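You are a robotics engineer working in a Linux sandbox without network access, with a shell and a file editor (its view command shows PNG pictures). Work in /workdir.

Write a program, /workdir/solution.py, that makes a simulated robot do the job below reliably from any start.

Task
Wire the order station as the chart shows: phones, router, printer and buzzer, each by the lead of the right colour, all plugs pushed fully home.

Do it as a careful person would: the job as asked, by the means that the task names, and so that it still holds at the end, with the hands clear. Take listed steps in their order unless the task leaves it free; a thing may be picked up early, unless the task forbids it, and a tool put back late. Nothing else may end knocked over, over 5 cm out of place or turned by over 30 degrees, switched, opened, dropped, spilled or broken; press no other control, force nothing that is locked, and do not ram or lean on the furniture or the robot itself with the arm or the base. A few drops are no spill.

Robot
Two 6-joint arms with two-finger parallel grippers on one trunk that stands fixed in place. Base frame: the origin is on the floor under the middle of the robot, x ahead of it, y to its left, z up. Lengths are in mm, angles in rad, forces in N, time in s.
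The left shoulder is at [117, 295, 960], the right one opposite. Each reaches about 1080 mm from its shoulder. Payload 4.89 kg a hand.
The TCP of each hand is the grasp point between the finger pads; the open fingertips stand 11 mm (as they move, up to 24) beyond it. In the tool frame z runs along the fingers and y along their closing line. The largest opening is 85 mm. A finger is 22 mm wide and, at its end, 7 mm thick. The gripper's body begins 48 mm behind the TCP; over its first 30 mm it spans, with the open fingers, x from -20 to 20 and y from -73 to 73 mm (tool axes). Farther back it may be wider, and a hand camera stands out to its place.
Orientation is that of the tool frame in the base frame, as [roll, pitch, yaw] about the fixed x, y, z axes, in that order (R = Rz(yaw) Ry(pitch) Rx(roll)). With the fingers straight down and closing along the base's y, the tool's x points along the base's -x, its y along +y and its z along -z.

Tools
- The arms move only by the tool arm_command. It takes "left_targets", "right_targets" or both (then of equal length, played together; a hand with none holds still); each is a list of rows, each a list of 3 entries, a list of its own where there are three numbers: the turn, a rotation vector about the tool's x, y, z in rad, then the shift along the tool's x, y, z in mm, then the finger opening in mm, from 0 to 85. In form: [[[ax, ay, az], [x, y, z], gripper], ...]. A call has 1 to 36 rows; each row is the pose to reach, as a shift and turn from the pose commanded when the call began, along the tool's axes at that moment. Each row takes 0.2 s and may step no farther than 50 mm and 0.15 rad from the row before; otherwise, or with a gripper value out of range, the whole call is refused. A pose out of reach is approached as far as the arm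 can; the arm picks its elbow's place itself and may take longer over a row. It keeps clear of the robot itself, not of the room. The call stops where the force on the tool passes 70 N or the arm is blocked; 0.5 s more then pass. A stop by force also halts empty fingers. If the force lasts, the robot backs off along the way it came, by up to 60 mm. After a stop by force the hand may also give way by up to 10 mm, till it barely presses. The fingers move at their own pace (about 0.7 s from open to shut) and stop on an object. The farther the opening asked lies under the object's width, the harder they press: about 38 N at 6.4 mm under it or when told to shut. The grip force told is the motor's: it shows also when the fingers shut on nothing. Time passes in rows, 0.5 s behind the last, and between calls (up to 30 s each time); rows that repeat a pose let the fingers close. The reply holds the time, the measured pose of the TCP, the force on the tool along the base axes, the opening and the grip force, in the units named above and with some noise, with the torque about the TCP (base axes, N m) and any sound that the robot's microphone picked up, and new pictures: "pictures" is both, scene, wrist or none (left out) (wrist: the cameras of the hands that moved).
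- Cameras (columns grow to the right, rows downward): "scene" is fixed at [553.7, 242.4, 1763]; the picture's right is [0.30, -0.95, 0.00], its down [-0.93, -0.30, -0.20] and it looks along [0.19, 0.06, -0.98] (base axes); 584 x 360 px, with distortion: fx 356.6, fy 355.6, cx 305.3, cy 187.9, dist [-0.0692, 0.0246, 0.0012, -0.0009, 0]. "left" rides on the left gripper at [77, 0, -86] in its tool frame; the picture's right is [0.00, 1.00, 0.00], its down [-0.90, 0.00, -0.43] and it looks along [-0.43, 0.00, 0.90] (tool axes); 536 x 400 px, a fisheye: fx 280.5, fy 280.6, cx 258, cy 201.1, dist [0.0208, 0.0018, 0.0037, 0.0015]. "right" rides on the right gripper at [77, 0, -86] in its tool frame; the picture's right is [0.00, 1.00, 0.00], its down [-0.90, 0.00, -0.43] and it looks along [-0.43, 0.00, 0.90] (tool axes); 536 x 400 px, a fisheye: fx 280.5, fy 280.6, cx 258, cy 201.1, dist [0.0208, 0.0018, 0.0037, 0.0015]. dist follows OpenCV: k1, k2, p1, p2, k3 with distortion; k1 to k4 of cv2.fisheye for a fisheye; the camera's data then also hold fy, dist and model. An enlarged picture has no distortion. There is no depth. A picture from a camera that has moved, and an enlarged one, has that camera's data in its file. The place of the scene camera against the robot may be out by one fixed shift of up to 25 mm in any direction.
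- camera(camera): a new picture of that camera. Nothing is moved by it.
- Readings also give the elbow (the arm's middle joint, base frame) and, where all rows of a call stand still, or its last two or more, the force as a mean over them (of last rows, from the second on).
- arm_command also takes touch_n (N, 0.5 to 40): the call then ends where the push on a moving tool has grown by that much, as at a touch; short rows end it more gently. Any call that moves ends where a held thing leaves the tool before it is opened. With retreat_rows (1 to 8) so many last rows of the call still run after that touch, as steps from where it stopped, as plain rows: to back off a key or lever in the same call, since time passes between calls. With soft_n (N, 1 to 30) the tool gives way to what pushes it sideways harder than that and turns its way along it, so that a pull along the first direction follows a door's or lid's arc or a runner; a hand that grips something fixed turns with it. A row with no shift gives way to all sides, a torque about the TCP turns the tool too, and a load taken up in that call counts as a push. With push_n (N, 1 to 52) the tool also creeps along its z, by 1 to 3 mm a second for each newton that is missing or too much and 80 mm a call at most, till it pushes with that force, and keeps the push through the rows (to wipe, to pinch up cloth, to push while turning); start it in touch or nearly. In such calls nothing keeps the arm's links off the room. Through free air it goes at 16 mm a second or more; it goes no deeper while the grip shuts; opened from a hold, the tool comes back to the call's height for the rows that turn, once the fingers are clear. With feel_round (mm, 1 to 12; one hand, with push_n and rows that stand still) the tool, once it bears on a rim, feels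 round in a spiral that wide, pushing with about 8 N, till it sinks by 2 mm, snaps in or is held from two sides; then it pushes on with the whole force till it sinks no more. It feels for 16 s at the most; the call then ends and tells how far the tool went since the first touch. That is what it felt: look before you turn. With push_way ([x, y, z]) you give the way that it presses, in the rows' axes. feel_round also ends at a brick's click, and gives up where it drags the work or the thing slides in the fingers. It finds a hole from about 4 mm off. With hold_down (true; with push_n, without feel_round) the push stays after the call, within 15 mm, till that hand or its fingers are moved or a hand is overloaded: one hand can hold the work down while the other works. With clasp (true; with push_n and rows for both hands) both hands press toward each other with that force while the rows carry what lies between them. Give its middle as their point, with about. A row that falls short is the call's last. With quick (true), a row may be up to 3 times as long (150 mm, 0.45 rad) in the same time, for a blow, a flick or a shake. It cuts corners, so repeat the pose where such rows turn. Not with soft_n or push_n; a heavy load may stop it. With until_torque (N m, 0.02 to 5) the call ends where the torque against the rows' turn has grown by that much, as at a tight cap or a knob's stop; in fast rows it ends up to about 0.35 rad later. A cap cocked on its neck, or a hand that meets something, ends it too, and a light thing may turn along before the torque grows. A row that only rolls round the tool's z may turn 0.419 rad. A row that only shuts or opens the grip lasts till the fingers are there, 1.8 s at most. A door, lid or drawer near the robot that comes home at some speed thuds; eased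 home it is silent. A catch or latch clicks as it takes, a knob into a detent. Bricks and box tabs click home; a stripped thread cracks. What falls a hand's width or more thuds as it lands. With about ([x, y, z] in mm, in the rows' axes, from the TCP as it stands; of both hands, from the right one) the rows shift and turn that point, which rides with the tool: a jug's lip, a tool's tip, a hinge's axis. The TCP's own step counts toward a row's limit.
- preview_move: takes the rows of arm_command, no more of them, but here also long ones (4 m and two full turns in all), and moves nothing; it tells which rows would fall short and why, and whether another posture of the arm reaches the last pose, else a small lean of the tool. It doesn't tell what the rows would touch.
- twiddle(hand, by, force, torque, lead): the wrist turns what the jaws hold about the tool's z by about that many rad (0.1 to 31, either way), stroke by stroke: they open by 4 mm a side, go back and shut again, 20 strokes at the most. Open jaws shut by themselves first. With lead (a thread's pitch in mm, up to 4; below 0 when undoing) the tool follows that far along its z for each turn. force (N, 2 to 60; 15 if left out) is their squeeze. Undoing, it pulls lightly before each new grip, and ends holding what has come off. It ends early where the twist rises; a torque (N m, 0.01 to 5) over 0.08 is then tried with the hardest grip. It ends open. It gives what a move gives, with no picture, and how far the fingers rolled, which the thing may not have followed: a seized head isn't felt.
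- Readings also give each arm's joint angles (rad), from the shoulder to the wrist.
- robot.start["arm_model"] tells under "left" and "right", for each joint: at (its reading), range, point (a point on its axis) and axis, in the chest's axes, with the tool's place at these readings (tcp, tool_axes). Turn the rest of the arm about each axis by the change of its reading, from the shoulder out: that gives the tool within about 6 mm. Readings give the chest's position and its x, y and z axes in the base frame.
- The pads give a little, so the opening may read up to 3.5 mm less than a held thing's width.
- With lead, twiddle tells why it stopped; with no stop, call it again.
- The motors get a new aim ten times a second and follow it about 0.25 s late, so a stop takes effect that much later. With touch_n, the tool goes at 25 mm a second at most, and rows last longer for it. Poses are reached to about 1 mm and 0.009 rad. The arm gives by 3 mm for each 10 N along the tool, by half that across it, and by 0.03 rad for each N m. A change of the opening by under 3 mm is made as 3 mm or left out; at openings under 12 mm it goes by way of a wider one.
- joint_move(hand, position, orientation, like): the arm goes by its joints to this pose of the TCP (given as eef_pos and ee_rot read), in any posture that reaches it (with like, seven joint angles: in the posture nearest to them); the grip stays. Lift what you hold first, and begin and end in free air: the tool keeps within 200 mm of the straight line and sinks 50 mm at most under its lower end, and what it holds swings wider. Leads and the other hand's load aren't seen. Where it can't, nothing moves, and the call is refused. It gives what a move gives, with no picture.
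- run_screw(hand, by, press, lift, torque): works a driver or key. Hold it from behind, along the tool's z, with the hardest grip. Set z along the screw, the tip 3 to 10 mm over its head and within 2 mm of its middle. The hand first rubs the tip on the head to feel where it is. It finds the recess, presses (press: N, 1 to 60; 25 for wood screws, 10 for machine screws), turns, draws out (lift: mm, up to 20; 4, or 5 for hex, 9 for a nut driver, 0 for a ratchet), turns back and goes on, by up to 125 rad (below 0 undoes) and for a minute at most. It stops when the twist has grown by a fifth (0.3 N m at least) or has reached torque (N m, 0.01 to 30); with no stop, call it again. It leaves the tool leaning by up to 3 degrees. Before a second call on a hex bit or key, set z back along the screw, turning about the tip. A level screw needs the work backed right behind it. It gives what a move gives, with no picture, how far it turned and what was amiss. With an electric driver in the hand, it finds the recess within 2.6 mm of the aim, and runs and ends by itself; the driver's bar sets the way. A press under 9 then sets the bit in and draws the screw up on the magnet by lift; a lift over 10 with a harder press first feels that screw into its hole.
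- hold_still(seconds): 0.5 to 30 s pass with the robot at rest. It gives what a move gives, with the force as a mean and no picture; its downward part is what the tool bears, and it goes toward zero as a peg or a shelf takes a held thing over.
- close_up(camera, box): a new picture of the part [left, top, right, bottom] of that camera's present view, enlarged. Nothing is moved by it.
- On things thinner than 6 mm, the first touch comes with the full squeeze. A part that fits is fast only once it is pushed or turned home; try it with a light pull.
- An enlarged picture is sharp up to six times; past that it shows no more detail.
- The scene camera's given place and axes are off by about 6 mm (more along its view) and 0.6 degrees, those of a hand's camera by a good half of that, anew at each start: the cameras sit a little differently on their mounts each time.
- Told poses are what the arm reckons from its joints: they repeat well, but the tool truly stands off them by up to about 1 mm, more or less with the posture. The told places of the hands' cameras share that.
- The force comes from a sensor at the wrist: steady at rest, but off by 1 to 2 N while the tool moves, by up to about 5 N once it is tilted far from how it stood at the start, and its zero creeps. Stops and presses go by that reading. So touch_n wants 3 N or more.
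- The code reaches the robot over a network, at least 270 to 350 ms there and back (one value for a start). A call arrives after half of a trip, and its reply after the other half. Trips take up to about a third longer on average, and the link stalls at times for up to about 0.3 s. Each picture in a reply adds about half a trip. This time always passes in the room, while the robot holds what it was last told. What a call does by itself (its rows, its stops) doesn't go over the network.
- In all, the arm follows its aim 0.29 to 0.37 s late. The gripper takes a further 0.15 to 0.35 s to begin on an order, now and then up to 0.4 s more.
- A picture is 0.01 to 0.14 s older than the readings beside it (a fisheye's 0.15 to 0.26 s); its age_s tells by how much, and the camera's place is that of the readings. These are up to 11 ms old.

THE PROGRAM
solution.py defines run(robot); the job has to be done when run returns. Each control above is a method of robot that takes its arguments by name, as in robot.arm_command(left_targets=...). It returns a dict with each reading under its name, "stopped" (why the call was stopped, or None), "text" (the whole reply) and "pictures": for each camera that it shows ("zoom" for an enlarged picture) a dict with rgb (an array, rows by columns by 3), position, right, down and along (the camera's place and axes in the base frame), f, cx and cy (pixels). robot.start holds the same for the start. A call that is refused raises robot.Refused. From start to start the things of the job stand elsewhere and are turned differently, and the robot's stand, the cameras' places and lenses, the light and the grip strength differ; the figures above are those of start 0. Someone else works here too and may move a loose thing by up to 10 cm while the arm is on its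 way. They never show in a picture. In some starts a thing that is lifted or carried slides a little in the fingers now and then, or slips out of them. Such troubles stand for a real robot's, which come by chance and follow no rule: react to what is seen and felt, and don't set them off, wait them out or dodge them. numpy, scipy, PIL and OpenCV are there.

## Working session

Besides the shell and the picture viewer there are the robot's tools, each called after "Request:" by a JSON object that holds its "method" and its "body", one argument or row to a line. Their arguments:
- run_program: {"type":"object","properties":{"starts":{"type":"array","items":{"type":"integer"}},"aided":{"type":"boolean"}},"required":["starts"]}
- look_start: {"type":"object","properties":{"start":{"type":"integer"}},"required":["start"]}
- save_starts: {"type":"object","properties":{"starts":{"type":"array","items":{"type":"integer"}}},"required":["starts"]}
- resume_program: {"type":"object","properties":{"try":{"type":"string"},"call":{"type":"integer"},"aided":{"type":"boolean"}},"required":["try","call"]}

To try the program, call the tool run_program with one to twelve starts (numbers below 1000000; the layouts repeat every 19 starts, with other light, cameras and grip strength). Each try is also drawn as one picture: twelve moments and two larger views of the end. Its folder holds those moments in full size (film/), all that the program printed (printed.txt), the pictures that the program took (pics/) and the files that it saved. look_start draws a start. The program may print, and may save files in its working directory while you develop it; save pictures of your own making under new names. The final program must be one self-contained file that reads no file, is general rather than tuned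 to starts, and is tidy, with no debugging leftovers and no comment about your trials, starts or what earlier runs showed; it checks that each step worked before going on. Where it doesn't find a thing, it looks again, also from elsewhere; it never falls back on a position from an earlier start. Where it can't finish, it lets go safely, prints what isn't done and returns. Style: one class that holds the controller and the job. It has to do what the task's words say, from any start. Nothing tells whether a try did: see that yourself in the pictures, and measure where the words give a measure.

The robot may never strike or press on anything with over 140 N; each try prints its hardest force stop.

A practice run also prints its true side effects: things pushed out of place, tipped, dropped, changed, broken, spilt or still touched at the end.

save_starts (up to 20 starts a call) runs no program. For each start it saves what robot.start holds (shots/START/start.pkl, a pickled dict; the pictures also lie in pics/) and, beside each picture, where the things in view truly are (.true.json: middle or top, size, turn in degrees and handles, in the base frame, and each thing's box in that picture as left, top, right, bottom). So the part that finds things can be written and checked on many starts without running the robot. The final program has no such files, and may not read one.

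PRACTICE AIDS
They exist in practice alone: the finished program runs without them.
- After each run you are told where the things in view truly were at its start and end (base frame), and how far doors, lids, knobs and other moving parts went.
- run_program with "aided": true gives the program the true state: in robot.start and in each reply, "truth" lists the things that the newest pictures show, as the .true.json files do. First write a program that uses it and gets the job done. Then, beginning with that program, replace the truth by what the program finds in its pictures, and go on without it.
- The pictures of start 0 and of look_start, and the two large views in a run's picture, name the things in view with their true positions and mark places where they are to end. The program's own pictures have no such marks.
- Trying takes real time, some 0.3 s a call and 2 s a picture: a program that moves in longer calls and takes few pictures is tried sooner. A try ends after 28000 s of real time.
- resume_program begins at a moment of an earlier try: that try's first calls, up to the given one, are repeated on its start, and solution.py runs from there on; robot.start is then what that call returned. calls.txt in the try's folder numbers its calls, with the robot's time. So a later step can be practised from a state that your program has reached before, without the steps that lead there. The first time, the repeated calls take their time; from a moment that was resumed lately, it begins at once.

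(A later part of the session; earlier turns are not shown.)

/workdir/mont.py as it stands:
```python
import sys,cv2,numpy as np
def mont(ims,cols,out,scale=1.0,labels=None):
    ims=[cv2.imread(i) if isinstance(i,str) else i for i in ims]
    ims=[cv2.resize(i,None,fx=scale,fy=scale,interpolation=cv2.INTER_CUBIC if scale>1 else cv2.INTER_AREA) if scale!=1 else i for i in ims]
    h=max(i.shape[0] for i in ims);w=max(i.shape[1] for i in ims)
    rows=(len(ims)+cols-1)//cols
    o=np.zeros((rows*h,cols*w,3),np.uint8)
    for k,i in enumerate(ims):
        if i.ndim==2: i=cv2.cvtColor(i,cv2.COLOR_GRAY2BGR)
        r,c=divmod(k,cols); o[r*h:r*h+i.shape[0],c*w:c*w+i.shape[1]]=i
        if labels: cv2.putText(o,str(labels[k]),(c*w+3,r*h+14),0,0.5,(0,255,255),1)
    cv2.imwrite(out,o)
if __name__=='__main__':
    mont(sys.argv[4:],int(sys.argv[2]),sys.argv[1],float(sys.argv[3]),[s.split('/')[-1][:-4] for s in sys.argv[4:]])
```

```bash
cd /workdir; cat src/c_plugs.py src/d_maps.py
```

```text
def tool_axes(pose):
    """The tool's axes for a pose [x, y, z, yaw, lean, tilt]."""
    return rot("ZXY", [pose[3], pose[4], -pose[5]]) @ np.diag([-1.0, 1.0, -1.0])


def hand_pieces(opening):
    """The corners of the hand's convex pieces, in the tool's axes from between the fingertips."""
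    g, back = opening / 2, 7.0 * max(opening / 55 - 30 / 55, 0) ** 2
    # Each piece by its lower and its upper end: half its width, y from and to, height over the fingertips.
    finger = [((11, g, g + 7.5, 0), (11, g, g + 7.5, 37.5)), ((8, g + 7, g + 8, 6), (8, g + 7, g + 14, 16)),
              ((8, g + 7, g + 14, 16), (11, g + 7, g + 16, 38)), ((19.5, g + 4, g + 18, 36), (19.5, g + 4, g + 31, 46)),
              ((19.5, g + 4, g + 31, 46), (19.5, 10, max(65, g + 32), 85)),
              ((19.5, 10, max(65, g + 32), 85), (19.5, 0, max(62, g + 32), 112)), ((38, 0, 42, 98), (45, 0, 45, 190))]
    pieces = [[(x, side * y, -h - back * (h < 50)) for w, y0, y1, h in ends for x in (-w, w) for y in (y0, y1)]
              for ends in finger for side in (-1, 1)]
    return np.array(pieces + [list(itertools.product((52, 102), (-25, 25), (-100, -145)))], float)


def hand_points(opening):
    """Points along the edges of the hand's pieces."""
    pieces = hand_pieces(opening)
    pairs = [(i, i | bit) for i in range(8) for bit in (1, 2, 4) if not i & bit]
    return np.concatenate([np.linspace(piece[i], piece[j], 2 + int(np.linalg.norm(piece[i] - piece[j]) / 9))
                           for piece in pieces for i, j in pairs])


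def clearance(points, boxes):
    """The least distance between points and boxes; zero or less where they overlap."""
    boxes = np.array(boxes, float)
    near = boxes[((boxes[:, 0] < points.max(0) + 30) & (boxes[:, 1] > points.min(0) - 30)).all(1)]
    gaps = np.maximum(near[:, :1] - points, points - near[:, 1:])
    return (np.linalg.norm(np.maximum(gaps, 0), axis=-1) + np.minimum(gaps.max(-1), 0)).min(initial=30.0)


def hand_mask(view):
    """The pixels that the camera's own fingers cover."""
    mask = np.zeros(view["rgb"].shape[:2], np.uint8)
    for piece in view["pose"][:3] + hand_pieces(view["opening"])[:10] @ tool_axes(view["pose"]).T:
        cv2.fillConvexPoly(mask, cv2.convexHull(np.rint(project(view, piece)).astype(np.int32)), 1)
    return mask


def in_sight(view, points, pixels):
    """Which points neither a device nor a finger hides, given the pixels at which they should show."""
    way = points - view["position"] + 1e-9
    seen = sample(view["fingers"], pixels, 1, smooth=False) == 0
    for box in DEVICES:
        a, b = ((corner - view["position"]) / way for corner in box)
        enter, leave = np.minimum(a, b).max(-1), np.maximum(a, b).min(-1)
        seen &= (enter > leave) | (enter > 0.995) | (leave < 0)
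    return seen


@dataclass
class Plug:
    """A plug: the middle of its housing, and axes along its pin, across it and up."""
    colour: str
    kind: str
    place: np.ndarray
    axes: np.ndarray
    on_side: bool = False
    fit: float = 0.0

    @property
    def size(self):
        """The housing's width and height as it lies."""
        return (KINDS[self.kind]["w"], KINDS[self.kind]["h"])[::-1 if self.on_side else 1]

    @property
    def angles(self):
        """Yaw, roll and pitch, like a hand's yaw, lean and tilt."""
        return Rotation.from_matrix(self.axes).as_euler("ZXY") * [1, 1, -1]

    @property
    def tip(self):
        return self.place + self.axes[:, 0] * (HOUSING / 2 + KINDS[self.kind]["pin"][0])

    def shifted(self, by):
        """The plug shifted along and turned about its own axes."""
        return replace(self, place=self.place + self.axes @ by[:3],
                       axes=self.axes @ Rotation.from_rotvec(by[3:]).as_matrix())

    def parts(self):
        """Points that span the housing, the boot, the pin and the start of the cable, in the plug's axes."""
        def rod(*ends):
            turn = np.arange(16) * np.pi / 8
            return np.array([(x, r * np.cos(a), r * np.sin(a)) for x, r in ends for a in turn])

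        eighth = np.array([way for way in itertools.product(range(5), repeat=3) if sum(way) == 4], float)
        eighth = EDGE * eighth / np.linalg.norm(eighth, axis=1, keepdims=True)
        signs = grid(*[(-1, 1)] * 3).reshape(-1, 1, 3)
        housing = (signs * (np.array([HOUSING, *self.size]) / 2 - EDGE + eighth)).reshape(-1, 3)
        length, *across = KINDS[self.kind]["pin"]
        w, h = np.array(across[::-1] if self.on_side else across) / 2
        end = HOUSING / 2
        pin = rod((end, w), (end + length, w)) if KINDS[self.kind]["round"] else \
            grid((end, end + length), (-w, w), (-h, h)).reshape(-1, 3)
        return housing, rod((-end, 3.9), (-end - BOOT, 2.8)), pin, rod((1 - end - BOOT, 2.2), (-end - BOOT - 8, 2.6))


def outline(view, plug):
    """Points of the plug's outline in a view: where on the plug, the way out in the picture, which part."""
    parts = plug.parts()
    pixels = [project(view, plug.place + part @ plug.axes.T).astype(np.float32) for part in parts]
    hulls = [cv2.convexHull(p, returnPoints=False)[:, 0] for p in pixels]
    per_mm = view["f"] / np.linalg.norm(plug.place - view["position"])
    from_behind = (view["position"] - plug.place) @ plug.axes[:, 0] < HOUSING / 2
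    found = []
    for k in range(3):
        ring = np.r_[hulls[k], hulls[k][:1]]
        sides = np.diff(pixels[k][ring], axis=0)
        run = np.r_[0, np.cumsum(np.linalg.norm(sides, axis=1))]
        for at in np.arange(0.3, run[-1], 0.7 * per_mm):
            i = np.searchsorted(run, at) - 1
            share = (at - run[i]) / (run[i + 1] - run[i])
            pixel = (pixels[k][ring[i]] + share * sides[i]).tolist()
            others = [j for j in range(4) if j != k and not (k == 0 and j == 2 and from_behind)]
            if all(cv2.pointPolygonTest(pixels[j][hulls[j]], pixel, True) < -0.4 * per_mm for j in others):
                found.append([*(parts[k][ring[i]] * (1 - share) + parts[k][ring[i + 1]] * share),
                              *(sides[i, ::-1] * [1, -1] / (run[i + 1] - run[i])), k])
    found = np.array(found)
    return found[:, :3], found[:, 3:5], found[:, 5], per_mm


def edges_near(view, plug, search):
    """Pairs the outline's points with the edges that the picture shows within search of them."""
    points, normals, part, per_mm = outline(view, plug)
    places = plug.place + points @ plug.axes.T
    pixels = project(view, places)
    seen = in_sight(view, places[:, None], (pixels + 1.2 * per_mm * normals)[:, None])[:, 0]
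    if KINDS[plug.kind]["round"]:   # a round pin's flanks mirror the counter, so only its end counts
        ahead = project(view, plug.tip) - project(view, plug.place)
        seen &= (part != 2) | (normals @ ahead > 0.9 * np.linalg.norm(ahead))
    step, span = 0.1, 7
    offsets = np.arange(-round(search / step) - span, round(search / step) + span + 1) * step
    lines = pixels[:, None] + normals[:, None] * offsets[:, None] * per_mm
    labels = sample(view["paints"], lines, OTHER, smooth=False)
    inside = np.where(part[:, None] == 2, labels != TABLE, labels == PAINT[plug.colour]).astype(np.float32)
    drop = cv2.filter2D(inside, -1, np.sign(np.arange(span, -span - 1, -1.0))[None] / span, borderType=cv2.BORDER_REPLICATE)
    best = (drop - 0.15 * abs(offsets) / search)[:, span:-span].argmax(1) + span
    change = (np.gradient(np.sqrt(sample(view["rgb"].astype(np.float32), lines) + 8), axis=1) ** 2).sum(2)
    weight = change * np.exp(-0.5 * ((offsets - offsets[best, None]) / (1.5 / per_mm + 0.1)) ** 2) + 1e-12
    shift = (weight @ offsets) / weight.sum(1)
    clear = seen & (drop[np.arange(len(best)), best] > 0.6)
    return (points[clear], normals[clear], (pixels + normals * shift[:, None] * per_mm)[clear], per_mm,
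            np.where(part[clear] == 2, 0.5, 1.0), np.where(part[seen] == 2, 0.5, 1.0).sum())


def fit_plug(views, guess, spread, search=3.0):
    """The plug moved from a guess, whose errors spread as given, until its outline fits the views."""
    by, spread = np.zeros(6), np.array(spread, float)
    for reach in (search, search * 0.7, max(search * 0.4, 0.9), 0.9, 0.7):
        pairs = [(view, *edges_near(view, guess.shifted(by), reach)) for view in views]

        def misses(x):
            plug = guess.shifted(x)
            return np.concatenate([((project(view, plug.place + points @ plug.axes.T) - edges) * normals).sum(1) / per_mm
                                   for view, points, normals, edges, per_mm, _, _ in pairs])

        worth = np.concatenate([pair[5] for pair in pairs])
        for _ in range(4):
            miss = misses(by)
            slope = np.stack([(misses(by + 1e-4 * unit) - miss) / 1e-4 for unit in np.eye(6)], 1)
            weight = worth / (1 + (miss / (0.35 * reach)) ** 2) ** 2 / 0.35 ** 2
            by -= np.linalg.solve(slope.T @ (slope * weight[:, None]) + np.diag(spread ** -2),
                                  slope.T @ (miss * weight) + by / spread ** 2)
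    agreement = worth @ np.exp(-0.5 * (misses(by) / 0.35) ** 2) / max(sum(pair[6] for pair in pairs), 20)
    return replace(guess.shifted(by), fit=agreement - 0.004 * ((by / spread) ** 2).sum())


def plan_view(view, xs, ys, height):
    """The paints that a view shows on a level plane, OTHER where it is hidden, and where it is in sight."""
    points = grid(xs, ys, height)[:, :, 0]
    pixels = project(view, points)
    seen = in_sight(view, points, pixels)
    return np.where(seen, sample(view["paints"], pixels, OTHER, smooth=False), OTHER), seen


def spot_plugs(view, colour, middle, radius):
    """Rough places of the plugs of one colour that lie on the counter within radius of a point."""
    xs, ys = (np.arange(-radius - 30, radius + 30.5) + v for v in middle[:2])
    labels, _ = plan_view(view, xs, ys, 6.0)
    paint = (labels == PAINT[colour]).astype(np.float32)
    solid = cv2.blur(paint, (7, 7)) > 0.85
    solid &= cv2.blur((labels == TABLE).astype(np.float32), (45, 45)) > 0.25
    cells, found = np.argwhere(solid[30:-30, 30:-30]) + 30, []
    if not len(cells):
        return found
    window = grid(*[np.arange(-30, 31)] * 2)
    patches = np.lib.stride_tricks.sliding_window_view(paint, (61, 61))[cells[:, 0] - 30, cells[:, 1] - 30]
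    yaws, patterns = np.arange(0, 2 * np.pi, np.pi / 18), []
    for yaw in yaws:
        along, across = np.moveaxis(window @ rot("z", yaw)[:2, :2], -1, 0)
        across = abs(across)
        zones = [(1.0, (abs(along) < 13) & (across < 5)), (0.35, (abs(along + 21) < 7) & (across < 2.2)),
                 (-0.6, (abs(along) < 14) & (abs(across - 13) < 2)), (-0.4, (abs(abs(along) - 20) < 4) & (abs(across - 7.5) < 2.5)),
                 (-0.2, (abs(along - 22) < 6) & (across < 3))]
        patterns.append(sum(weight * zone / zone.sum() for weight, zone in zones).ravel())
    scores = patches.reshape(len(cells), -1) @ np.array(patterns, np.float32).T
    while scores.max() > 0.75 and len(found) < 4:
        cell, turn = np.unravel_index(scores.argmax(), scores.shape)
        near = np.linalg.norm(cells - cells[cell], axis=1)
        top = (scores[:, turn] > scores.max() - 0.03) & (near < 6)
        i, j = cells[top].mean(0)
        found.append((np.array([xs[0] + i, ys[0] + j]), yaws[turn]))
        offset = (cells - [i, j]) @ rot("z", yaws[turn])[:2, :2]
        scores[(abs(offset[:, 0]) < 24) & (abs(offset[:, 1]) < 10)] = 0
    return found


LYING = (3.0, 3.0, 1.0, 0.08, 0.06, 0.15)   # how far a plug on the counter may be from a first guess


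def read_plug(views, colour, kinds, spot, yaw):
    """The best fitting plug at a rough place, of any of the kinds, flat or on its side."""
    tries = []
    for kind in kinds:
        for on_side in (False, True)[:1 if KINDS[kind]["round"] else 2]:
            for turn in (0, np.pi):
                plug = Plug(colour, kind, np.zeros(3), rot("z", yaw + turn), on_side)
                plug.place = np.array([*spot, plug.size[1] / 2])
                plug = fit_plug(views, plug, LYING)
                tries.append(replace(plug, fit=plug.fit - 0.04 * on_side))
    return max(tries, key=lambda plug: plug.fit)


def free_spots(view, wish, radius, wanted=32.0):
    """Places on the counter round a wished one, those with most bare counter about them first."""
    xs, ys = (np.arange(-radius - 50, radius + 50.5, 2.0) + v for v in wish[:2])
    labels, _ = plan_view(view, xs, ys, 2.0)
    bare = cv2.morphologyEx((labels == TABLE).astype(np.uint8), cv2.MORPH_OPEN, np.ones((2, 2), np.uint8))
    free = 2.0 * cv2.distanceTransform(np.pad(bare, 1), cv2.DIST_L2, 3)[1:-1, 1:-1]
    places = grid(xs, ys, 0)[:, :, 0]
    away = np.linalg.norm(places[..., :2] - wish[:2], axis=-1)
    score = np.where((away < radius) & (places[..., 0] < -80), np.minimum(free, wanted) - away / 25, -np.inf)
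    order = np.argsort(-score, axis=None)[:400]
    return places.reshape(-1, 3)[order]


def crowding(views, points):
    """Which points may lie in a lead: those through which no view shows the bare counter."""
    bare, shown = np.zeros(points.shape[:-1], bool), np.zeros(points.shape[:-1], bool)
    for view in views:
        pixels = project(view, points)
        seen = in_sight(view, points, pixels)
        bare |= seen & (sample(view["paints"], pixels, OTHER, smooth=False) == TABLE)
        shown |= seen
    return shown & ~bare
```

```bash
cd /workdir; cat src/e_class.py
```

```text
def note(*words):
    print(*words, flush=True)


UP, AHEAD = np.array([0, 0, 1.0, 0, 0, 0]), np.array([1.0, 0, 0, 0, 0, 0])
UPRIGHT = np.diag([-1.0, 1.0, -1.0])   # the tool's axes with the fingers straight down


def pose_of(place, axes):
    """The pose of fingertips at a place, with the given tool axes."""
    return np.r_[place, Rotation.from_matrix(axes @ UPRIGHT).as_euler("ZXY") * [1, 1, -1]]


def back_off(pose, distance):
    """A pose drawn back along the fingers."""
    return pose - np.r_[distance * tool_axes(pose)[:, 2], 0, 0, 0]


def in_hand(plug, pose):
    """A plug of the station's frame as the hand at a pose has it."""
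    axes = tool_axes(pose)
    return replace(plug, place=(plug.place - pose[:3]) @ axes, axes=axes.T @ plug.axes)


def in_room(held, pose):
    """A held plug in the station's frame, with the hand at a pose."""
    axes = tool_axes(pose)
    return replace(held, place=pose[:3] + axes @ held.place, axes=axes @ held.axes)


def holding(held, tip, yaw=0.0, roll=0.0):
    """The pose that brings a held plug's tip to a place, level and pointing along yaw."""
    axes = rot("ZX", [yaw, roll]) @ held.axes.T
    return pose_of(tip - axes @ held.tip, axes)


def squared(held):
    """A held plug as the shut pads set it: midway between them, with its sides flat against them."""
    along = held.axes[:, 0] * [1, 0, 1] / np.hypot(held.axes[0, 0], held.axes[2, 0])
    across = np.array([0, np.sign(held.axes[1, 1]), 0])
    return replace(held, place=held.place * [1, 0, 1], axes=np.stack([along, across, np.cross(along, across)], 1))


class Wiring:
    """Moves the hands, looks with their cameras and wires the station."""

    def __init__(self, robot):
        self.robot = robot
        self.reply = robot.start
        self.hands = ("left", "right")
        self.aim = {hand: self.reading(hand) for hand in self.hands}
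        self.opening = {hand: 85.0 for hand in self.hands}
        self.station = {}
        self.mount_error = {hand: np.zeros(6) for hand in self.hands}
        self.lens, self.arm = {}, {}
        for hand in self.hands:
            place, axes = self.reading(hand)
            view = view_of(robot.start["pictures"][hand])
            self.lens[hand] = dict(view, position=(view["position"] - place) @ axes, axes=view["axes"] @ axes)
            self.arm[hand] = self.arm_measures(robot.start, hand)
        self.hand = None          # the hand at work; the other one is parked
        self.sightings = {}       # for each surveyed hand, the sockets that its camera saw
        self.seated = set()       # the sockets that hold their plugs
        self.last_seen = {}       # for each colour, where its loose plugs were seen last
        self.failed = []          # grasps that did not work

    # ---- Frames and reach

    @staticmethod
    def arm_measures(start, hand):
        """The arm's base point, its sideways offset and the lengths of its links."""
        model = start["arm_model"][hand]
        point, across = np.array(model["point"]), np.array(model["axis"][1])
        flat = point - np.outer(point @ across, across)
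        tool = np.array(model["axis"][6])
        wrist = point[6] + tool * ((point[5] - point[6]) @ tool)
        return dict(base=start["chest position"] + point[0] @ np.array(start["chest axes"]),
                    offset=(wrist - point[0]) @ across, tool=np.linalg.norm(wrist - model["tcp"]),
                    wrist=np.linalg.norm(wrist - point[5]),
                    span=np.linalg.norm(flat[3] - flat[1]) + np.linalg.norm(flat[4] - flat[3]))

    def reading(self, hand):
        """The measured place and axes of the TCP in the base frame."""
        return np.array(self.reply[hand + "_eef_pos"], float), rot("xyz", self.reply[hand + "_ee_rot"])

    def to_base(self, hand, pose):
        station = self.station[hand]
        turn, axes = rot("z", station[3]), tool_axes(pose)
        return station[:3] + turn @ (pose[:3] - FINGERTIP * axes[:, 2]), turn @ axes

    def to_pose(self, hand, place, axes):
        station = self.station[hand]
        turn = rot("z", -station[3])
        return pose_of(turn @ (place + FINGERTIP * axes[:, 2] - station[:3]), turn @ axes)

    def pose(self):
        return self.to_pose(self.hand, *self.reading(self.hand))

    def force(self):
        return rot("z", -self.station[self.hand][3]) @ self.reply[self.hand + "_force"]

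    def gap(self):
        return self.reply[self.hand + "_opening"]

    def posture(self, hand, pose):
        """How much reach the arm has to spare at a pose, and the way the arm then points."""
        arm = self.arm[hand]
        place, axes = self.to_base(hand, pose)
        wrist = place - arm["tool"] * axes[:, 2] - arm["base"]
        way = np.arctan2(wrist[1], wrist[0]) - np.arcsin(np.clip(arm["offset"] / np.hypot(*wrist[:2]), -1, 1))
        link = np.cross(axes[:, 2], heading(way + np.pi / 2))
        wrist = wrist - arm["wrist"] * link / np.linalg.norm(link)
        distance = np.hypot(wrist @ heading(way), wrist[2])
        return min(arm["span"] - distance, distance - 150), way - self.station[hand][3]

    def spare_reach(self, hand, pose):
        spare, way = self.posture(hand, pose)
        return spare if abs(wrap(pose[3] - way)) < 2.85 else -100.0

    def obstacles(self, but=None):
        """The devices and the seated plugs as boxes."""
        return DEVICES + [(socket_place(name) - [HOUSING + BOOT, 8.5, 6], socket_place(name) + [0, 8.5, 6])
                          for name in self.seated if name != but]

    def room(self, pose, points, but=None):
        """How far the hand's points stay from all obstacles at a pose."""
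        return clearance(pose[:3] + points @ tool_axes(pose).T, self.obstacles(but))

    # ---- Moving

    def send(self, targets, **options):
        """Plays TCP targets of the base frame as the rows of one call; tells why it stopped, if it did."""
        hand = self.hand
        place, axes = self.aim[hand]
        rows = [[Rotation.from_matrix(axes.T @ turn).as_rotvec().tolist(), ((to - place) @ axes).tolist(),
                 float(self.opening[hand])] for to, turn in targets]
        self.reply = self.robot.arm_command(**{hand + "_targets": rows}, **options)
        reached = self.reading(hand)
        free = np.linalg.norm(self.reply[hand + "_force"]) < 3
        astray = free and np.linalg.norm(reached[0] - targets[-1][0]) > 2.5
        if astray and not self.reply["stopped"]:
            note("  ASTRAY", (reached[0] - targets[-1][0]).round(1), self.reply["text"][-200:])
        self.aim[hand] = reached if self.reply["stopped"] or astray or "push_n" in options else targets[-1]
        return self.reply["stopped"]

    def steps(self, poses, stride):
        """Poses in small steps from the hand's aim through the given ones, within the wrist's range."""
        path = [self.to_pose(self.hand, *self.aim[self.hand])] + [np.array(pose, float) for pose in poses]
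        for pose in path:
            way = self.posture(self.hand, pose)[1]
            pose[3] = way + wrap(pose[3] - way)
        out = []
        for a, b in zip(path, path[1:]):
            turn = np.linalg.norm((b - a)[3:])
            count = max(1, int(np.ceil(max((np.linalg.norm((b - a)[:3]) + FINGERTIP * turn) / stride, turn / 0.13))))
            out += [a + (b - a) * k / count for k in range(1, count + 1)]
        return out

    def move(self, *poses, stride=45.0, opening=None, rest=0, **options):
        """Moves through poses, then rests for some rows; tells why it stopped, if it did."""
        if opening is not None:
            self.opening[self.hand] = opening
        path = self.steps(poses, stride) if poses else [self.to_pose(self.hand, *self.aim[self.hand])]
        path += [path[-1]] * rest
        for part in np.array_split(path, -(-len(path) // (22 if np.ptp(np.array(path)[:, 3]) > 2.6 else 36))):
            stopped = self.send([self.to_base(self.hand, pose) for pose in part], **options)
            if stopped:
                return stopped
        return None

    def travel(self, goal, opening=None, stride=45.0, rest=1):
        """Goes to a pose by a way that stays over the leads and clear of the devices."""
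        here, routes = self.pose(), []
        points = hand_points(max(self.gap(), opening or 0))
        for back, height in ((0, 60), (-90, 60), (-120, 90), (-120, 150), (-150, 230)):
            over = [np.r_[min(pose[0], back or pose[0]), pose[1], max(pose[2], height), pose[3:]] for pose in (here, goal)]
            route = [np.r_[here[:2], over[0][2:]], *over, np.r_[goal[:2], over[1][2:]], goal]
            route = [b for a, b in zip([here] + route, route) if abs(a - b).max() > 0.01] or [goal]
            routes.append((min(self.room(pose, points) for pose in self.steps(route, 20)), route))
            if routes[-1][0] > min(10, self.room(here, points) - 0.5, self.room(goal, points) - 0.5):
                break
        stopped = self.move(*max(routes, key=lambda route: route[0])[1], stride=stride, opening=opening, rest=rest)
        if stopped:
            note("  STOPPED", stopped, self.pose().round(2))
        return stopped

    def park(self):
        """Takes the hand up and back in front of its own shoulder."""
        base = self.arm[self.hand]["base"]
        home = self.to_pose(self.hand, base + [420, np.sign(base[1]) * 40, 130], UPRIGHT)
        if np.linalg.norm(self.pose()[:3] - home[:3]) > 20:
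            self.travel(home, rest=0)

    def use(self, hand):
        """Makes a hand the one at work, and surveys the station with it the first time."""
        if hand != self.hand:
            self.hand = self.hands[1 - self.hands.index(hand)]
            self.park()
            self.hand = hand
        if hand not in self.sightings:
            self.survey()

    # ---- Looking

    @staticmethod
    def corrected(view, mount_error, station):
        """A view of the base frame with its camera's mount corrected, in the station's frame."""
        turn = rot("z", station[3])
        position = view["position"] + mount_error[:3] @ view["axes"]
        axes = Rotation.from_rotvec(mount_error[3:]).as_matrix().T @ view["axes"]
        return dict(view, position=(position - station[:3]) @ turn, axes=axes @ turn, raw=view)

    def look(self, middle, radius):
        """An enlarged picture of what lies within radius of a point."""
        hand, lens = self.hand, self.lens[self.hand]
        place, axes = self.reading(hand)
        camera = dict(lens, position=place + axes @ lens["position"], axes=lens["axes"] @ axes.T)
        camera = self.corrected(camera, self.mount_error[hand], self.station[hand])
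        rows, columns = camera["rgb"].shape[:2]
        half = camera["f"] * np.arctan(radius / np.linalg.norm(middle - camera["position"]))
        centre = np.clip(project(camera, middle), half / 2, [columns - half / 2, rows - half / 2])
        box = np.clip([*(centre - half), *(centre + half)], 0, [columns, rows] * 2)
        picture = self.robot.close_up(camera=hand, box=[int(round(v)) for v in box])["pictures"]["zoom"]
        view = self.corrected(view_of(picture), self.mount_error[hand], self.station[hand])
        view.update(pose=self.pose(), opening=self.gap(), paints=paints(view["rgb"]))
        return dict(view, fingers=hand_mask(view))

    def vantage(self, hand, target, distance, ways, margin=12.0):
        """The first pose that is free and within reach, of those that look at a target in the given ways.

        A way is the yaw along which the camera looks, the slope by which it looks down, and the hand's tilt.
        """
        points = hand_points(85)
        for (yaw, slope, tilt), extra in itertools.product(ways, (0, 20, 40, 70)):
            pose = np.array([0, 0, 0, yaw, 0, tilt], float)
            camera = target + (distance + extra) * (np.array([0, 0, np.sin(slope)]) - np.cos(slope) * heading(yaw))
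            pose[:3] = camera - tool_axes(pose) @ (self.lens[hand]["position"] - [0, 0, FINGERTIP])
            if self.spare_reach(hand, pose) > 12 and self.room(pose, points) > margin and pose[2] > 30:
                return pose
        return None

    def from_above(self, hand, target, distance, slope=1.5):
        """A pose to look down on a target from, as steeply as the arm's reach allows."""
        way = self.posture(hand, np.r_[target, 0, 0, 0])[1]
        return self.vantage(hand, target, distance, [(yaw, slope - lean, lean + 1.5 - slope)
                                                     for lean in (0, 0.15, 0.3, 0.45) for yaw in (0, way)])

    def fit_station(self):
        """Fits the station's place and the camera's mount to all that the hand has seen and felt."""
        hand, record = self.hand, self.sightings[self.hand]

        def misses(x):
            out = [(x[:4] - record["rough"]) / [15, 15, 15, 0.02], x[4:] / [3, 3, 3, 0.005, 0.005, 0.005],
                   (x[2] - np.array(record["counter"])) / 0.05]
            for raw, name, pixel in record["holes"]:
                view = self.corrected(raw, x[4:], x[:4])
                scale = np.linalg.norm(socket_place(name) - view["position"]) / view["f"]
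                out.append((project(view, socket_place(name)) - pixel) * scale / 0.3)
            return np.concatenate(out)

        fit = least_squares(misses, np.r_[self.station[hand], self.mount_error[hand]], loss="soft_l1",
                            x_scale=[1, 1, 1, .002, 1, 1, 1, .005, .005, .005])
        self.station[hand], self.mount_error[hand] = fit.x[:4], fit.x[4:]
        return 0.3 * np.sqrt(np.mean(fit.fun[10:] ** 2)) if record["holes"] else np.inf

    def survey(self):
        """Finds the station's exact place from its sockets and the counter's height by touch."""
        hand, row = self.hand, list(SOCKETS)
        search = 10 if self.sightings else 30
        record = self.sightings[hand] = dict(rough=self.station[hand].copy(), holes=[], counter=[])
        spare = [self.spare_reach(hand, np.r_[socket_place(name) - [70, 0, 0], 0, 0, 0.25]) for name in row]
        first = next((i for i in (3, 6, 8) if min(spare[i:i + 2]) > 30), 9)
        group, pair = row[first:first + (4 if first == 3 else 3)], row[first:first + 2]
        within = [name for name, s in zip(row, spare) if s > 0]
        sights = [(group, 260, (0, 0.7, 0.25), search), (group, 230, (0.7, 0.65, 0.25), search * 0.8),
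                  (pair, 170, (-0.7, 0.55, 0.2), 7), (pair, 160, (0, 0.35, 0.5), 4), (pair, 170, (0, 0.8, -0.1), 4),
                  (within[:1], 190, (0, 0.55, 0.3), 6), (within[-1:], 190, (0, 0.55, 0.3), 6)]
        for names, distance, way, search in sights:
            middle = np.mean([socket_place(name) for name in names], 0)
            pose = self.vantage(hand, middle, distance, [way, (way[0] / 2, way[1], way[2] + 0.15)], search + 8)
            if pose is None:
                note("  out of reach", names)
                continue
            self.travel(pose, opening=85, rest=2)
            view = self.look(middle, abs(socket_place(names[0]) - middle)[1] + search + 14)
            found = find_holes(view, names, search, 1 + search / 8)
            record["holes"] += [(view["raw"], name, project(view, place)) for name, place in found.items()]
            rms = self.fit_station()
        note("survey", hand, len(record["holes"]), round(rms, 2), self.station[hand].round(3), self.mount_error[hand].round(3))
        middle = np.array([-110, SOCKETS[pair[0]][1], 0.0])
        self.travel(self.from_above(hand, middle, 350, 1.33), rest=2)
        spot = free_spots(self.look(middle, 165), middle, 90)[0]
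        self.travel(np.r_[spot[:2], 14, 0, 0, 0], opening=20, rest=2)
        before = self.force()
        self.move(np.r_[spot[:2], -12, 0, 0, 0], stride=1.0, touch_n=4)
        note("  touch", self.pose().round(2), (self.force() - before).round(1), self.reply["stopped"])
        record["counter"].append(self.station[hand][2] + self.pose()[2])
        self.move(self.pose() + 60 * UP)
        note("  refit", round(self.fit_station(), 2), self.station[hand].round(3), self.mount_error[hand].round(3))
        if len(self.sightings) == 1:
            self.station = {other: self.station[hand].copy() for other in self.hands}
```

```bash
cd /workdir; cat src/f_job.py; cat show.py viz.py
```

```text
    # ---- Finding plugs

    def either_hand(self):
        return sorted(self.hands, key=lambda hand: hand != self.hand)

    def overview(self, y):
        """Looks over a stretch of the counter and notes the loose plugs on it."""
        middle = np.array([-105.0, y, 0.0])
        for hand in self.either_hand():
            if self.from_above(hand, middle, 360, 1.31) is not None:
                self.use(hand)
                self.travel(self.from_above(hand, middle, 360, 1.31), opening=85, rest=2)
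                view = self.look(middle, 165)
                break
        else:
            return None, []
        plugs = []
        for colour, ends in CHART.items():
            kinds = sorted({SOCKETS[name][0] for name in ends if name not in self.seated})
            for spot, yaw in spot_plugs(view, colour, middle, 175) if kinds else ():
                if not any(np.hypot(*(spot - socket_place(name)[:2] + [2, 0])) < 22 for name in ends if name in self.seated):
                    plug = read_plug([view], colour, kinds, spot, yaw)
                    if plug.fit > 0.45:
                        plugs.append(plug)
            if any(plug.colour == colour for plug in plugs):
                self.last_seen[colour] = np.mean([plug.place[1] for plug in plugs if plug.colour == colour])
        return view, plugs

    def inspect(self, view, rough, kinds):
        """A plug's place from a close look down on it, with the views that show it; None if it isn't there."""
        pose = self.from_above(self.hand, rough.place, 215)
        if pose is None:
            return rough, [view]
        self.travel(pose, rest=2)
        views = [self.look(rough.place, 48), view]
        plug = read_plug(views, rough.colour, kinds, rough.place[:2], rough.angles[0])
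        note("  seen", say(plug))
        return (plug, views) if plug.fit > 0.45 else None

    def find(self, colour):
        """The loose plugs of a lead, each with the view that shows it."""
        ends = [name for name in CHART[colour] if name not in self.seated]
        near = self.last_seen.get(colour, np.mean([SOCKETS[name][1] for name in ends]) + 90)
        found = []
        for y in sorted(np.arange(-3, 4) * 220 + near, key=lambda y: abs(y - near - 1)):
            if -560 < y < 560 and len(found) < len(ends):
                view, plugs = self.overview(y)
                found += [(plug, view) for plug in plugs if plug.colour == colour and
                          all(np.linalg.norm(plug.place - other.place) > 12 for other, _ in found)]
        return sorted(found, key=lambda item: -item[0].fit)[:len(ends)]

    # ---- Taking a plug

    def grasps(self, plug, views, name=None):
        """Ways to take a plug as (cost, hand, pose, opening), the best first; with a name, to put it in that socket."""
        width, height = plug.size
        yaw, roll, pitch = plug.angles
        roll, pitch = (0 if abs(v) < 0.12 else v for v in (roll, pitch))
        found = []
        turns = (0,) if name else (0, np.pi)
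        tilts = (0.2, 0.32, 0.45, 0.55) if name else (0.0, 0.2, -0.2, 0.45, -0.4)
        shifts = (-3, -7, 0) if name else (0, -8, 7)
        for play, shift in itertools.product((5.0, 3.0), shifts):
            opening, middle = width + 2 * play, plug.place + shift * plug.axes[:, 0]
            points = hand_points(opening)
            swept = grid(np.arange(-12, 12.5, 2), np.arange(width / 2 + 2, opening / 2 + 9, 1.5)).reshape(-1, 2)
            swept = np.concatenate([np.c_[swept * [1, side], np.zeros(len(swept))] for side in (-1, 1)])
            swept = middle * [1, 1, 0] + swept @ rot("z", yaw).T
            levels = np.arange(2.0, 48, 4)
            crowded = crowding(views, swept + levels[:, None, None] * [0, 0, 1]).mean(1)
            for turn, tilt, lean, raised in itertools.product(turns, tilts, (0, 0.12, -0.12, 0.24, -0.24, 0.36, -0.36), (0, 3.2)):
                way = np.cos(turn)
                pose = np.array([*middle, yaw + turn, lean + way * np.clip(roll, -0.25, 0.25), tilt + way * pitch])
                axes = tool_axes(pose)
                lowest = (points @ axes.T)[:, 2].min()
                tips = max(middle[2] - height / 2 + 2.0, 0.3 + raised - lowest)
                pose[:3] = middle + axes[:, 2] * (middle[2] - tips) / -axes[2, 2]
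                covered = height / 2 + middle[2] - tips
                if covered < (4.0 if name else 2.5) or (raised and tips > 0.31 + raised - lowest):
                    continue
                cost = (3 * abs(lean) + 2 * abs(tilt - tilts[0]) + abs(shift - shifts[0]) / 12 + (5 - play) / 5
                        + max(7 - covered, 0) / 3 + 25 * crowded[levels > (3 if raised else 0)].max() + 0.3 * bool(turn)
                        + sum(1.5 for old in self.failed if abs(old - pose)[:3].max() < 2.5 and abs(wrap(old - pose)[3:]).max() < 0.1))
                found.append((cost, pose, opening, points))
        best = []
        for cost, pose, opening, points in sorted(found, key=lambda item: item[0]):
            if len(best) and cost > min(item[0] for item in best):
                break
            room = min(self.room(back_off(pose, d), points, name) for d in (0, 15, 35))
            if room < 2.0:
                continue
            poses = [pose, back_off(pose, 50)]
            if name:
                poses.append(holding(squared(in_hand(plug, pose)), socket_place(name) + [20, 0, 0]))
            for hand in self.hands:
                spare = min(self.spare_reach(hand, p) for p in poses)
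                if spare > 8:
                    best.append((cost + max(6 - room, 0) / 5 + max(35 - spare, 0) / 25 + 0.8 * (hand != self.hand), hand, pose, opening))
        return sorted(best, key=lambda item: item[0])

    def take(self, plug, views, grasp):
        """Grips a plug and lifts it; gives it as the hand has it, or None with the hand open and clear."""
        _, hand, pose, opening = grasp
        self.use(hand)
        self.travel(back_off(pose, 60), opening=opening, rest=0)
        self.move(back_off(pose, 32), stride=15, rest=2)
        close = self.look(plug.place, 32)
        seen = fit_plug([close], plug, (3, 3, 1, 0.05, 0.04, 0.1))
        note("  hover", say(seen))
        if seen.fit < 0.35:
            return None
        shift = (seen.place - plug.place) * [1, 1, 0]
        pose = pose + np.r_[shift, wrap(seen.angles[0] - plug.angles[0]), 0, 0]
        before = self.force()
        stopped = self.move(back_off(pose, 12), pose, stride=5, touch_n=7)
        short = self.pose()[2] - pose[2]
        note("  down", stopped, round(short, 1), (self.force() - before).round(1))
        if stopped:
            self.move(back_off(self.pose(), 1.0))
        if short < 2.5:
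            self.move(opening=0, rest=1)
            held = squared(in_hand(seen, self.pose()))
            note("  grip", self.gap(), plug.size[0], self.reply[hand + "_finger_force"], (self.force() - before).round(1))
            if -2.0 < self.gap() - plug.size[0] < 1.2:
                self.move(back_off(pose, 35), stride=12)
                if self.gap() > plug.size[0] - 2.5:
                    return held
            self.move(opening=opening, rest=1)
        self.failed.append(grasp[2])
        self.move(back_off(pose, 50), stride=20)
        return None

    def lay_down(self, held, place, yaw, roll=0.0):
        """Puts a held plug down on the counter and draws the hand away."""
        tip = np.r_[place[:2], held.size[1] / 2] + heading(yaw) * np.linalg.norm(held.tip - held.place)
        pose = holding(held, tip, yaw, roll)
        pose[2] = max(pose[2] + 0.5, 1.0 - (hand_points(held.size[0] + 8) @ tool_axes(pose).T)[:, 2].min())
        self.travel(pose + 20 * UP, stride=25, rest=0)
        if self.move(pose, stride=4, touch_n=5):
            self.move(self.pose() + UP)
        self.move(opening=held.size[0] + 8, rest=1)
        self.move(back_off(self.pose(), 50), stride=20)
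        self.last_seen[held.colour] = place[1]

    # ---- Plugging in

    def check_grip(self, held, spread):
        """A held plug as the camera now shows it; None where it has gone."""
        if self.gap() < held.size[0] - 2.5:
            return None
        guess = in_room(held, self.pose())
        view = self.look(guess.place - 3 * guess.axes[:, 0], 30)
        plug = fit_plug([view], guess, spread)
        note("  held", say(plug), "moved", (plug.place - guess.place).round(1), round(np.degrees(plug.angles - guess.angles)[2], 1))
        return in_hand(plug, self.pose())

    def plug_in(self, held, name):
        """Pushes a held plug home in a socket and lets go; False if it is still in the hand or lost."""
        hole, length = socket_place(name), KINDS[held.kind]["pin"][0]
        self.travel(holding(held, hole + [-50, 0, 15]), stride=25, rest=2)
        held = self.check_grip(held, (2, 1, 0.8, 0.002, 0.04, 0.002))
        if held is None:
            return False
        self.move(holding(held, hole + [-35, 0, 0]), holding(held, hole + [-19, 0, 0]), stride=12, rest=2)
        found = find_holes(self.look(hole, 16), [name], 3, 0.5)
        note("  hole", name, DEBUG[-1:], (found[name] - hole).round(2) if found else None)
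        hole = found.get(name, hole)
        for dy, dz in ((0, 0), (0, 1.2), (0, -1.2), (1.2, 0), (-1.2, 0), (0, 2.4), (0, -2.4)):
            self.move(holding(held, hole + [-3, dy, dz]), stride=8, rest=1)
            if (dy, dz) == (0, 0):
                self.look(hole, 16)
            free, depth, log, snapped = self.force(), -1.0, [], False
            while True:
                depth += 2.0
                self.move(holding(held, hole + [depth, dy, dz]), stride=1.5, rest=1)
                push, inside = (free - self.force()), in_room(held, self.pose()).tip
                snapped |= "snap" in self.reply["text"]
                log.append(f"{depth:.0f}:{inside[0]:.1f}/{push[0]:.0f},{push[1]:.0f},{push[2]:.0f}" + "S" * ("snap" in self.reply["text"]))
                if push[0] > (26 if inside[0] > 2.5 else 9) or depth > length + 12:
                    break
            note("  push", dy, dz, " ".join(log))
            if inside[0] > length - 2:
                break
        else:
            self.move(holding(held, hole + [-40, 0, 0]), stride=10)
            return False
        log = []
        depth = inside[0] - 0.5
        while depth > inside[0] - 6:
            self.move(holding(held, hole + [depth, dy, dz]), stride=3, rest=1)
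            push = free - self.force()
            log.append(f"{depth:.1f}:{in_room(held, self.pose()).tip[0]:.1f}/{push[0]:.1f}")
            if push[0] < -2.5:
                break
            depth -= 0.7
        note("  pull", " ".join(log))
        self.move(holding(held, hole + [depth + 2, dy, dz]), rest=1)
        self.move(opening=held.size[0] + 8, rest=1)
        self.move(back_off(self.pose(), 45), stride=15)
        self.seated.add(name)
        return True

    # ---- The job

    def next_end(self, colour, found):
        """The loose plugs with their sockets, in the order that leaves the lead uncrossed."""
        ends = [name for name in CHART[colour] if name not in self.seated]
        if len(ends) == 1 or len(found) == 1:
            return [(*found[0], next((n for n in ends if SOCKETS[n][0] == found[0][0].kind), ends[0]))]
        (a, _), (b, _) = found
        if SOCKETS[ends[0]][0] != SOCKETS[ends[1]][0]:
            swap = a.kind != SOCKETS[ends[0]][0]
        else:
            swap = np.cross(a.axes[:, 0] + b.axes[:, 0], a.place - b.place)[2] + 0.2 * (a.place - b.place)[1] > 0
        right, left = found[::-1] if swap else found
        pairs = [(*right, ends[0]), (*left, ends[1])]
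        return pairs[::-1] if SOCKETS[ends[1]][1] > right[0].tip[1] + 10 else pairs

    def wire(self, colour):
        for _ in range(4):
            if self.seated.issuperset(CHART[colour]):
                return
            found = self.find(colour)
            note(colour, round(self.reply["time_s"]), [say(plug) for plug, _ in found])
            if not found:
                return
            for rough, view, name in self.next_end(colour, found):
                seen = self.inspect(view, rough, [SOCKETS[name][0]])
                if seen is None:
                    continue
                plug, views = seen
                grasps = [] if plug.on_side else self.grasps(plug, views, name)
                note("  grasp for", name, [(round(g[0], 2), g[1], g[2].round(2), g[3]) for g in grasps[:1]])
                if not grasps:
                    continue
                held = self.take(plug, views, grasps[0])
                if held is not None and not self.plug_in(held, name):
                    self.lay_down(held, np.array([-120, SOCKETS[name][1]]), 0.0)
                break
            else:
                return

    def run(self):
        place, fit = locate_station([view_of(picture) for picture in self.robot.start["pictures"].values()])
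        self.station = {hand: place.copy() for hand in self.hands}
        charger = np.r_[socket_place("charger 2"), 0, 0, 0.25]
        self.use(max(self.hands, key=lambda hand: self.spare_reach(hand, charger)))
        for colour in CHART:
            self.wire(colour)
        for y in (-260, 0, 260):
            self.overview(y)
        self.park()
        note("NOT DONE", [name for name in SOCKETS if name not in self.seated], self.reply["time_s"])


def say(p):
    return f"{p.kind}{' SIDE' if p.on_side else ''} {p.place.round(1)} {np.degrees(p.angles).round(0)} {p.fit:.2f}"
import sys
from viz import *
def load(run,n):
    v=pickle.load(open(f'runs/{run}/v{n:03d}.pkl','rb')); v['rgb']=cv2.imdecode(v['jpg'],1)[...,::-1].copy(); v['paints']=paints(v['rgb']); v['fingers']=hand_mask(v); return v
if __name__=='__main__':
    cols,scale=int(sys.argv[1]),float(sys.argv[2]); ims=[];lab=[]
    for a in sys.argv[3:]:
        if 'start' in a: run=a; continue
        v=load(run,int(a)); ims.append((255*(v['rgb'][...,::-1]/255.)**0.75).astype(np.uint8)); lab.append(run.split('start')[1]+':'+a)
    mont(ims,cols,'v/a.png',scale,lab)
from lib import *
import pickle
from mont import mont
CAL={0:([814.72,346.01,740.6,-0.02],[-0.74,2.71,1.08,-0.01,0.03,0.43]),20:([815.59,245.16,740.7,0.14],[1.62,1.14,-1.33,0.31,-0.11,-0.33]),36:([815.04,293.22,740.6,-0.04],[2.05,3.07,-0.91,0.15,-0.14,-0.1]),16:([814.85,345.91,740.6,-0.04],[2.09,1.56,-0.18,0.08,0.51,0.34])}
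def old(s,n):
    v=pickle.load(open(f'runs/007_start{s}/v{n:03d}.pkl','rb')); st,me=map(np.array,CAL[s]); st[3]=np.radians(st[3]); me[3:]=np.radians(me[3:])
    w=Wiring.corrected(None,v['raw'],me,st); pose=v['pose'].copy()
    pose[:3]=(v['station'][:3]+rot('z',v['station'][3])@pose[:3]-st[:3])@rot('z',st[3]); pose[3]+=v['station'][3]-st[3]
    w.update(pose=pose,opening=v['opening']); w['paints']=paints(w['rgb']); w['fingers']=hand_mask(w); return w
PAL=np.array([[30,80,200],[0,200,0],[0,230,230],[200,100,255],[255,80,0],[255,255,255],[0,0,0],[128,128,128]],np.uint8)
def draw(v,plugs=(),gamma=0.7,edges=True):
    im=(255*(v['rgb'][...,::-1]/255.)**gamma).astype(np.uint8).copy()
    cv2.drawContours(im,cv2.findContours(v['fingers'],cv2.RETR_LIST,cv2.CHAIN_APPROX_SIMPLE)[0],-1,(255,255,0),1)
    for p in plugs:
        pts,nr,part,pm=outline(v,p)
        for q in project(v,p.place+pts@p.axes.T): cv2.circle(im,tuple(int(a*8) for a in q),8,(0,255,0),-1,cv2.LINE_AA,3)
        if edges:
            for q in edges_near(v,p,0.7)[2]: cv2.circle(im,tuple(int(a*8) for a in q),8,(255,0,255),-1,cv2.LINE_AA,3)
    return im
def say(p): return f"{p.colour} {p.kind}{' SIDE' if p.on_side else ''} {p.place.round(1)} {np.degrees(p.angles).round(1)} fit {p.fit:.2f}"
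np.set_printoptions(suppress=True,linewidth=150,precision=2)
```

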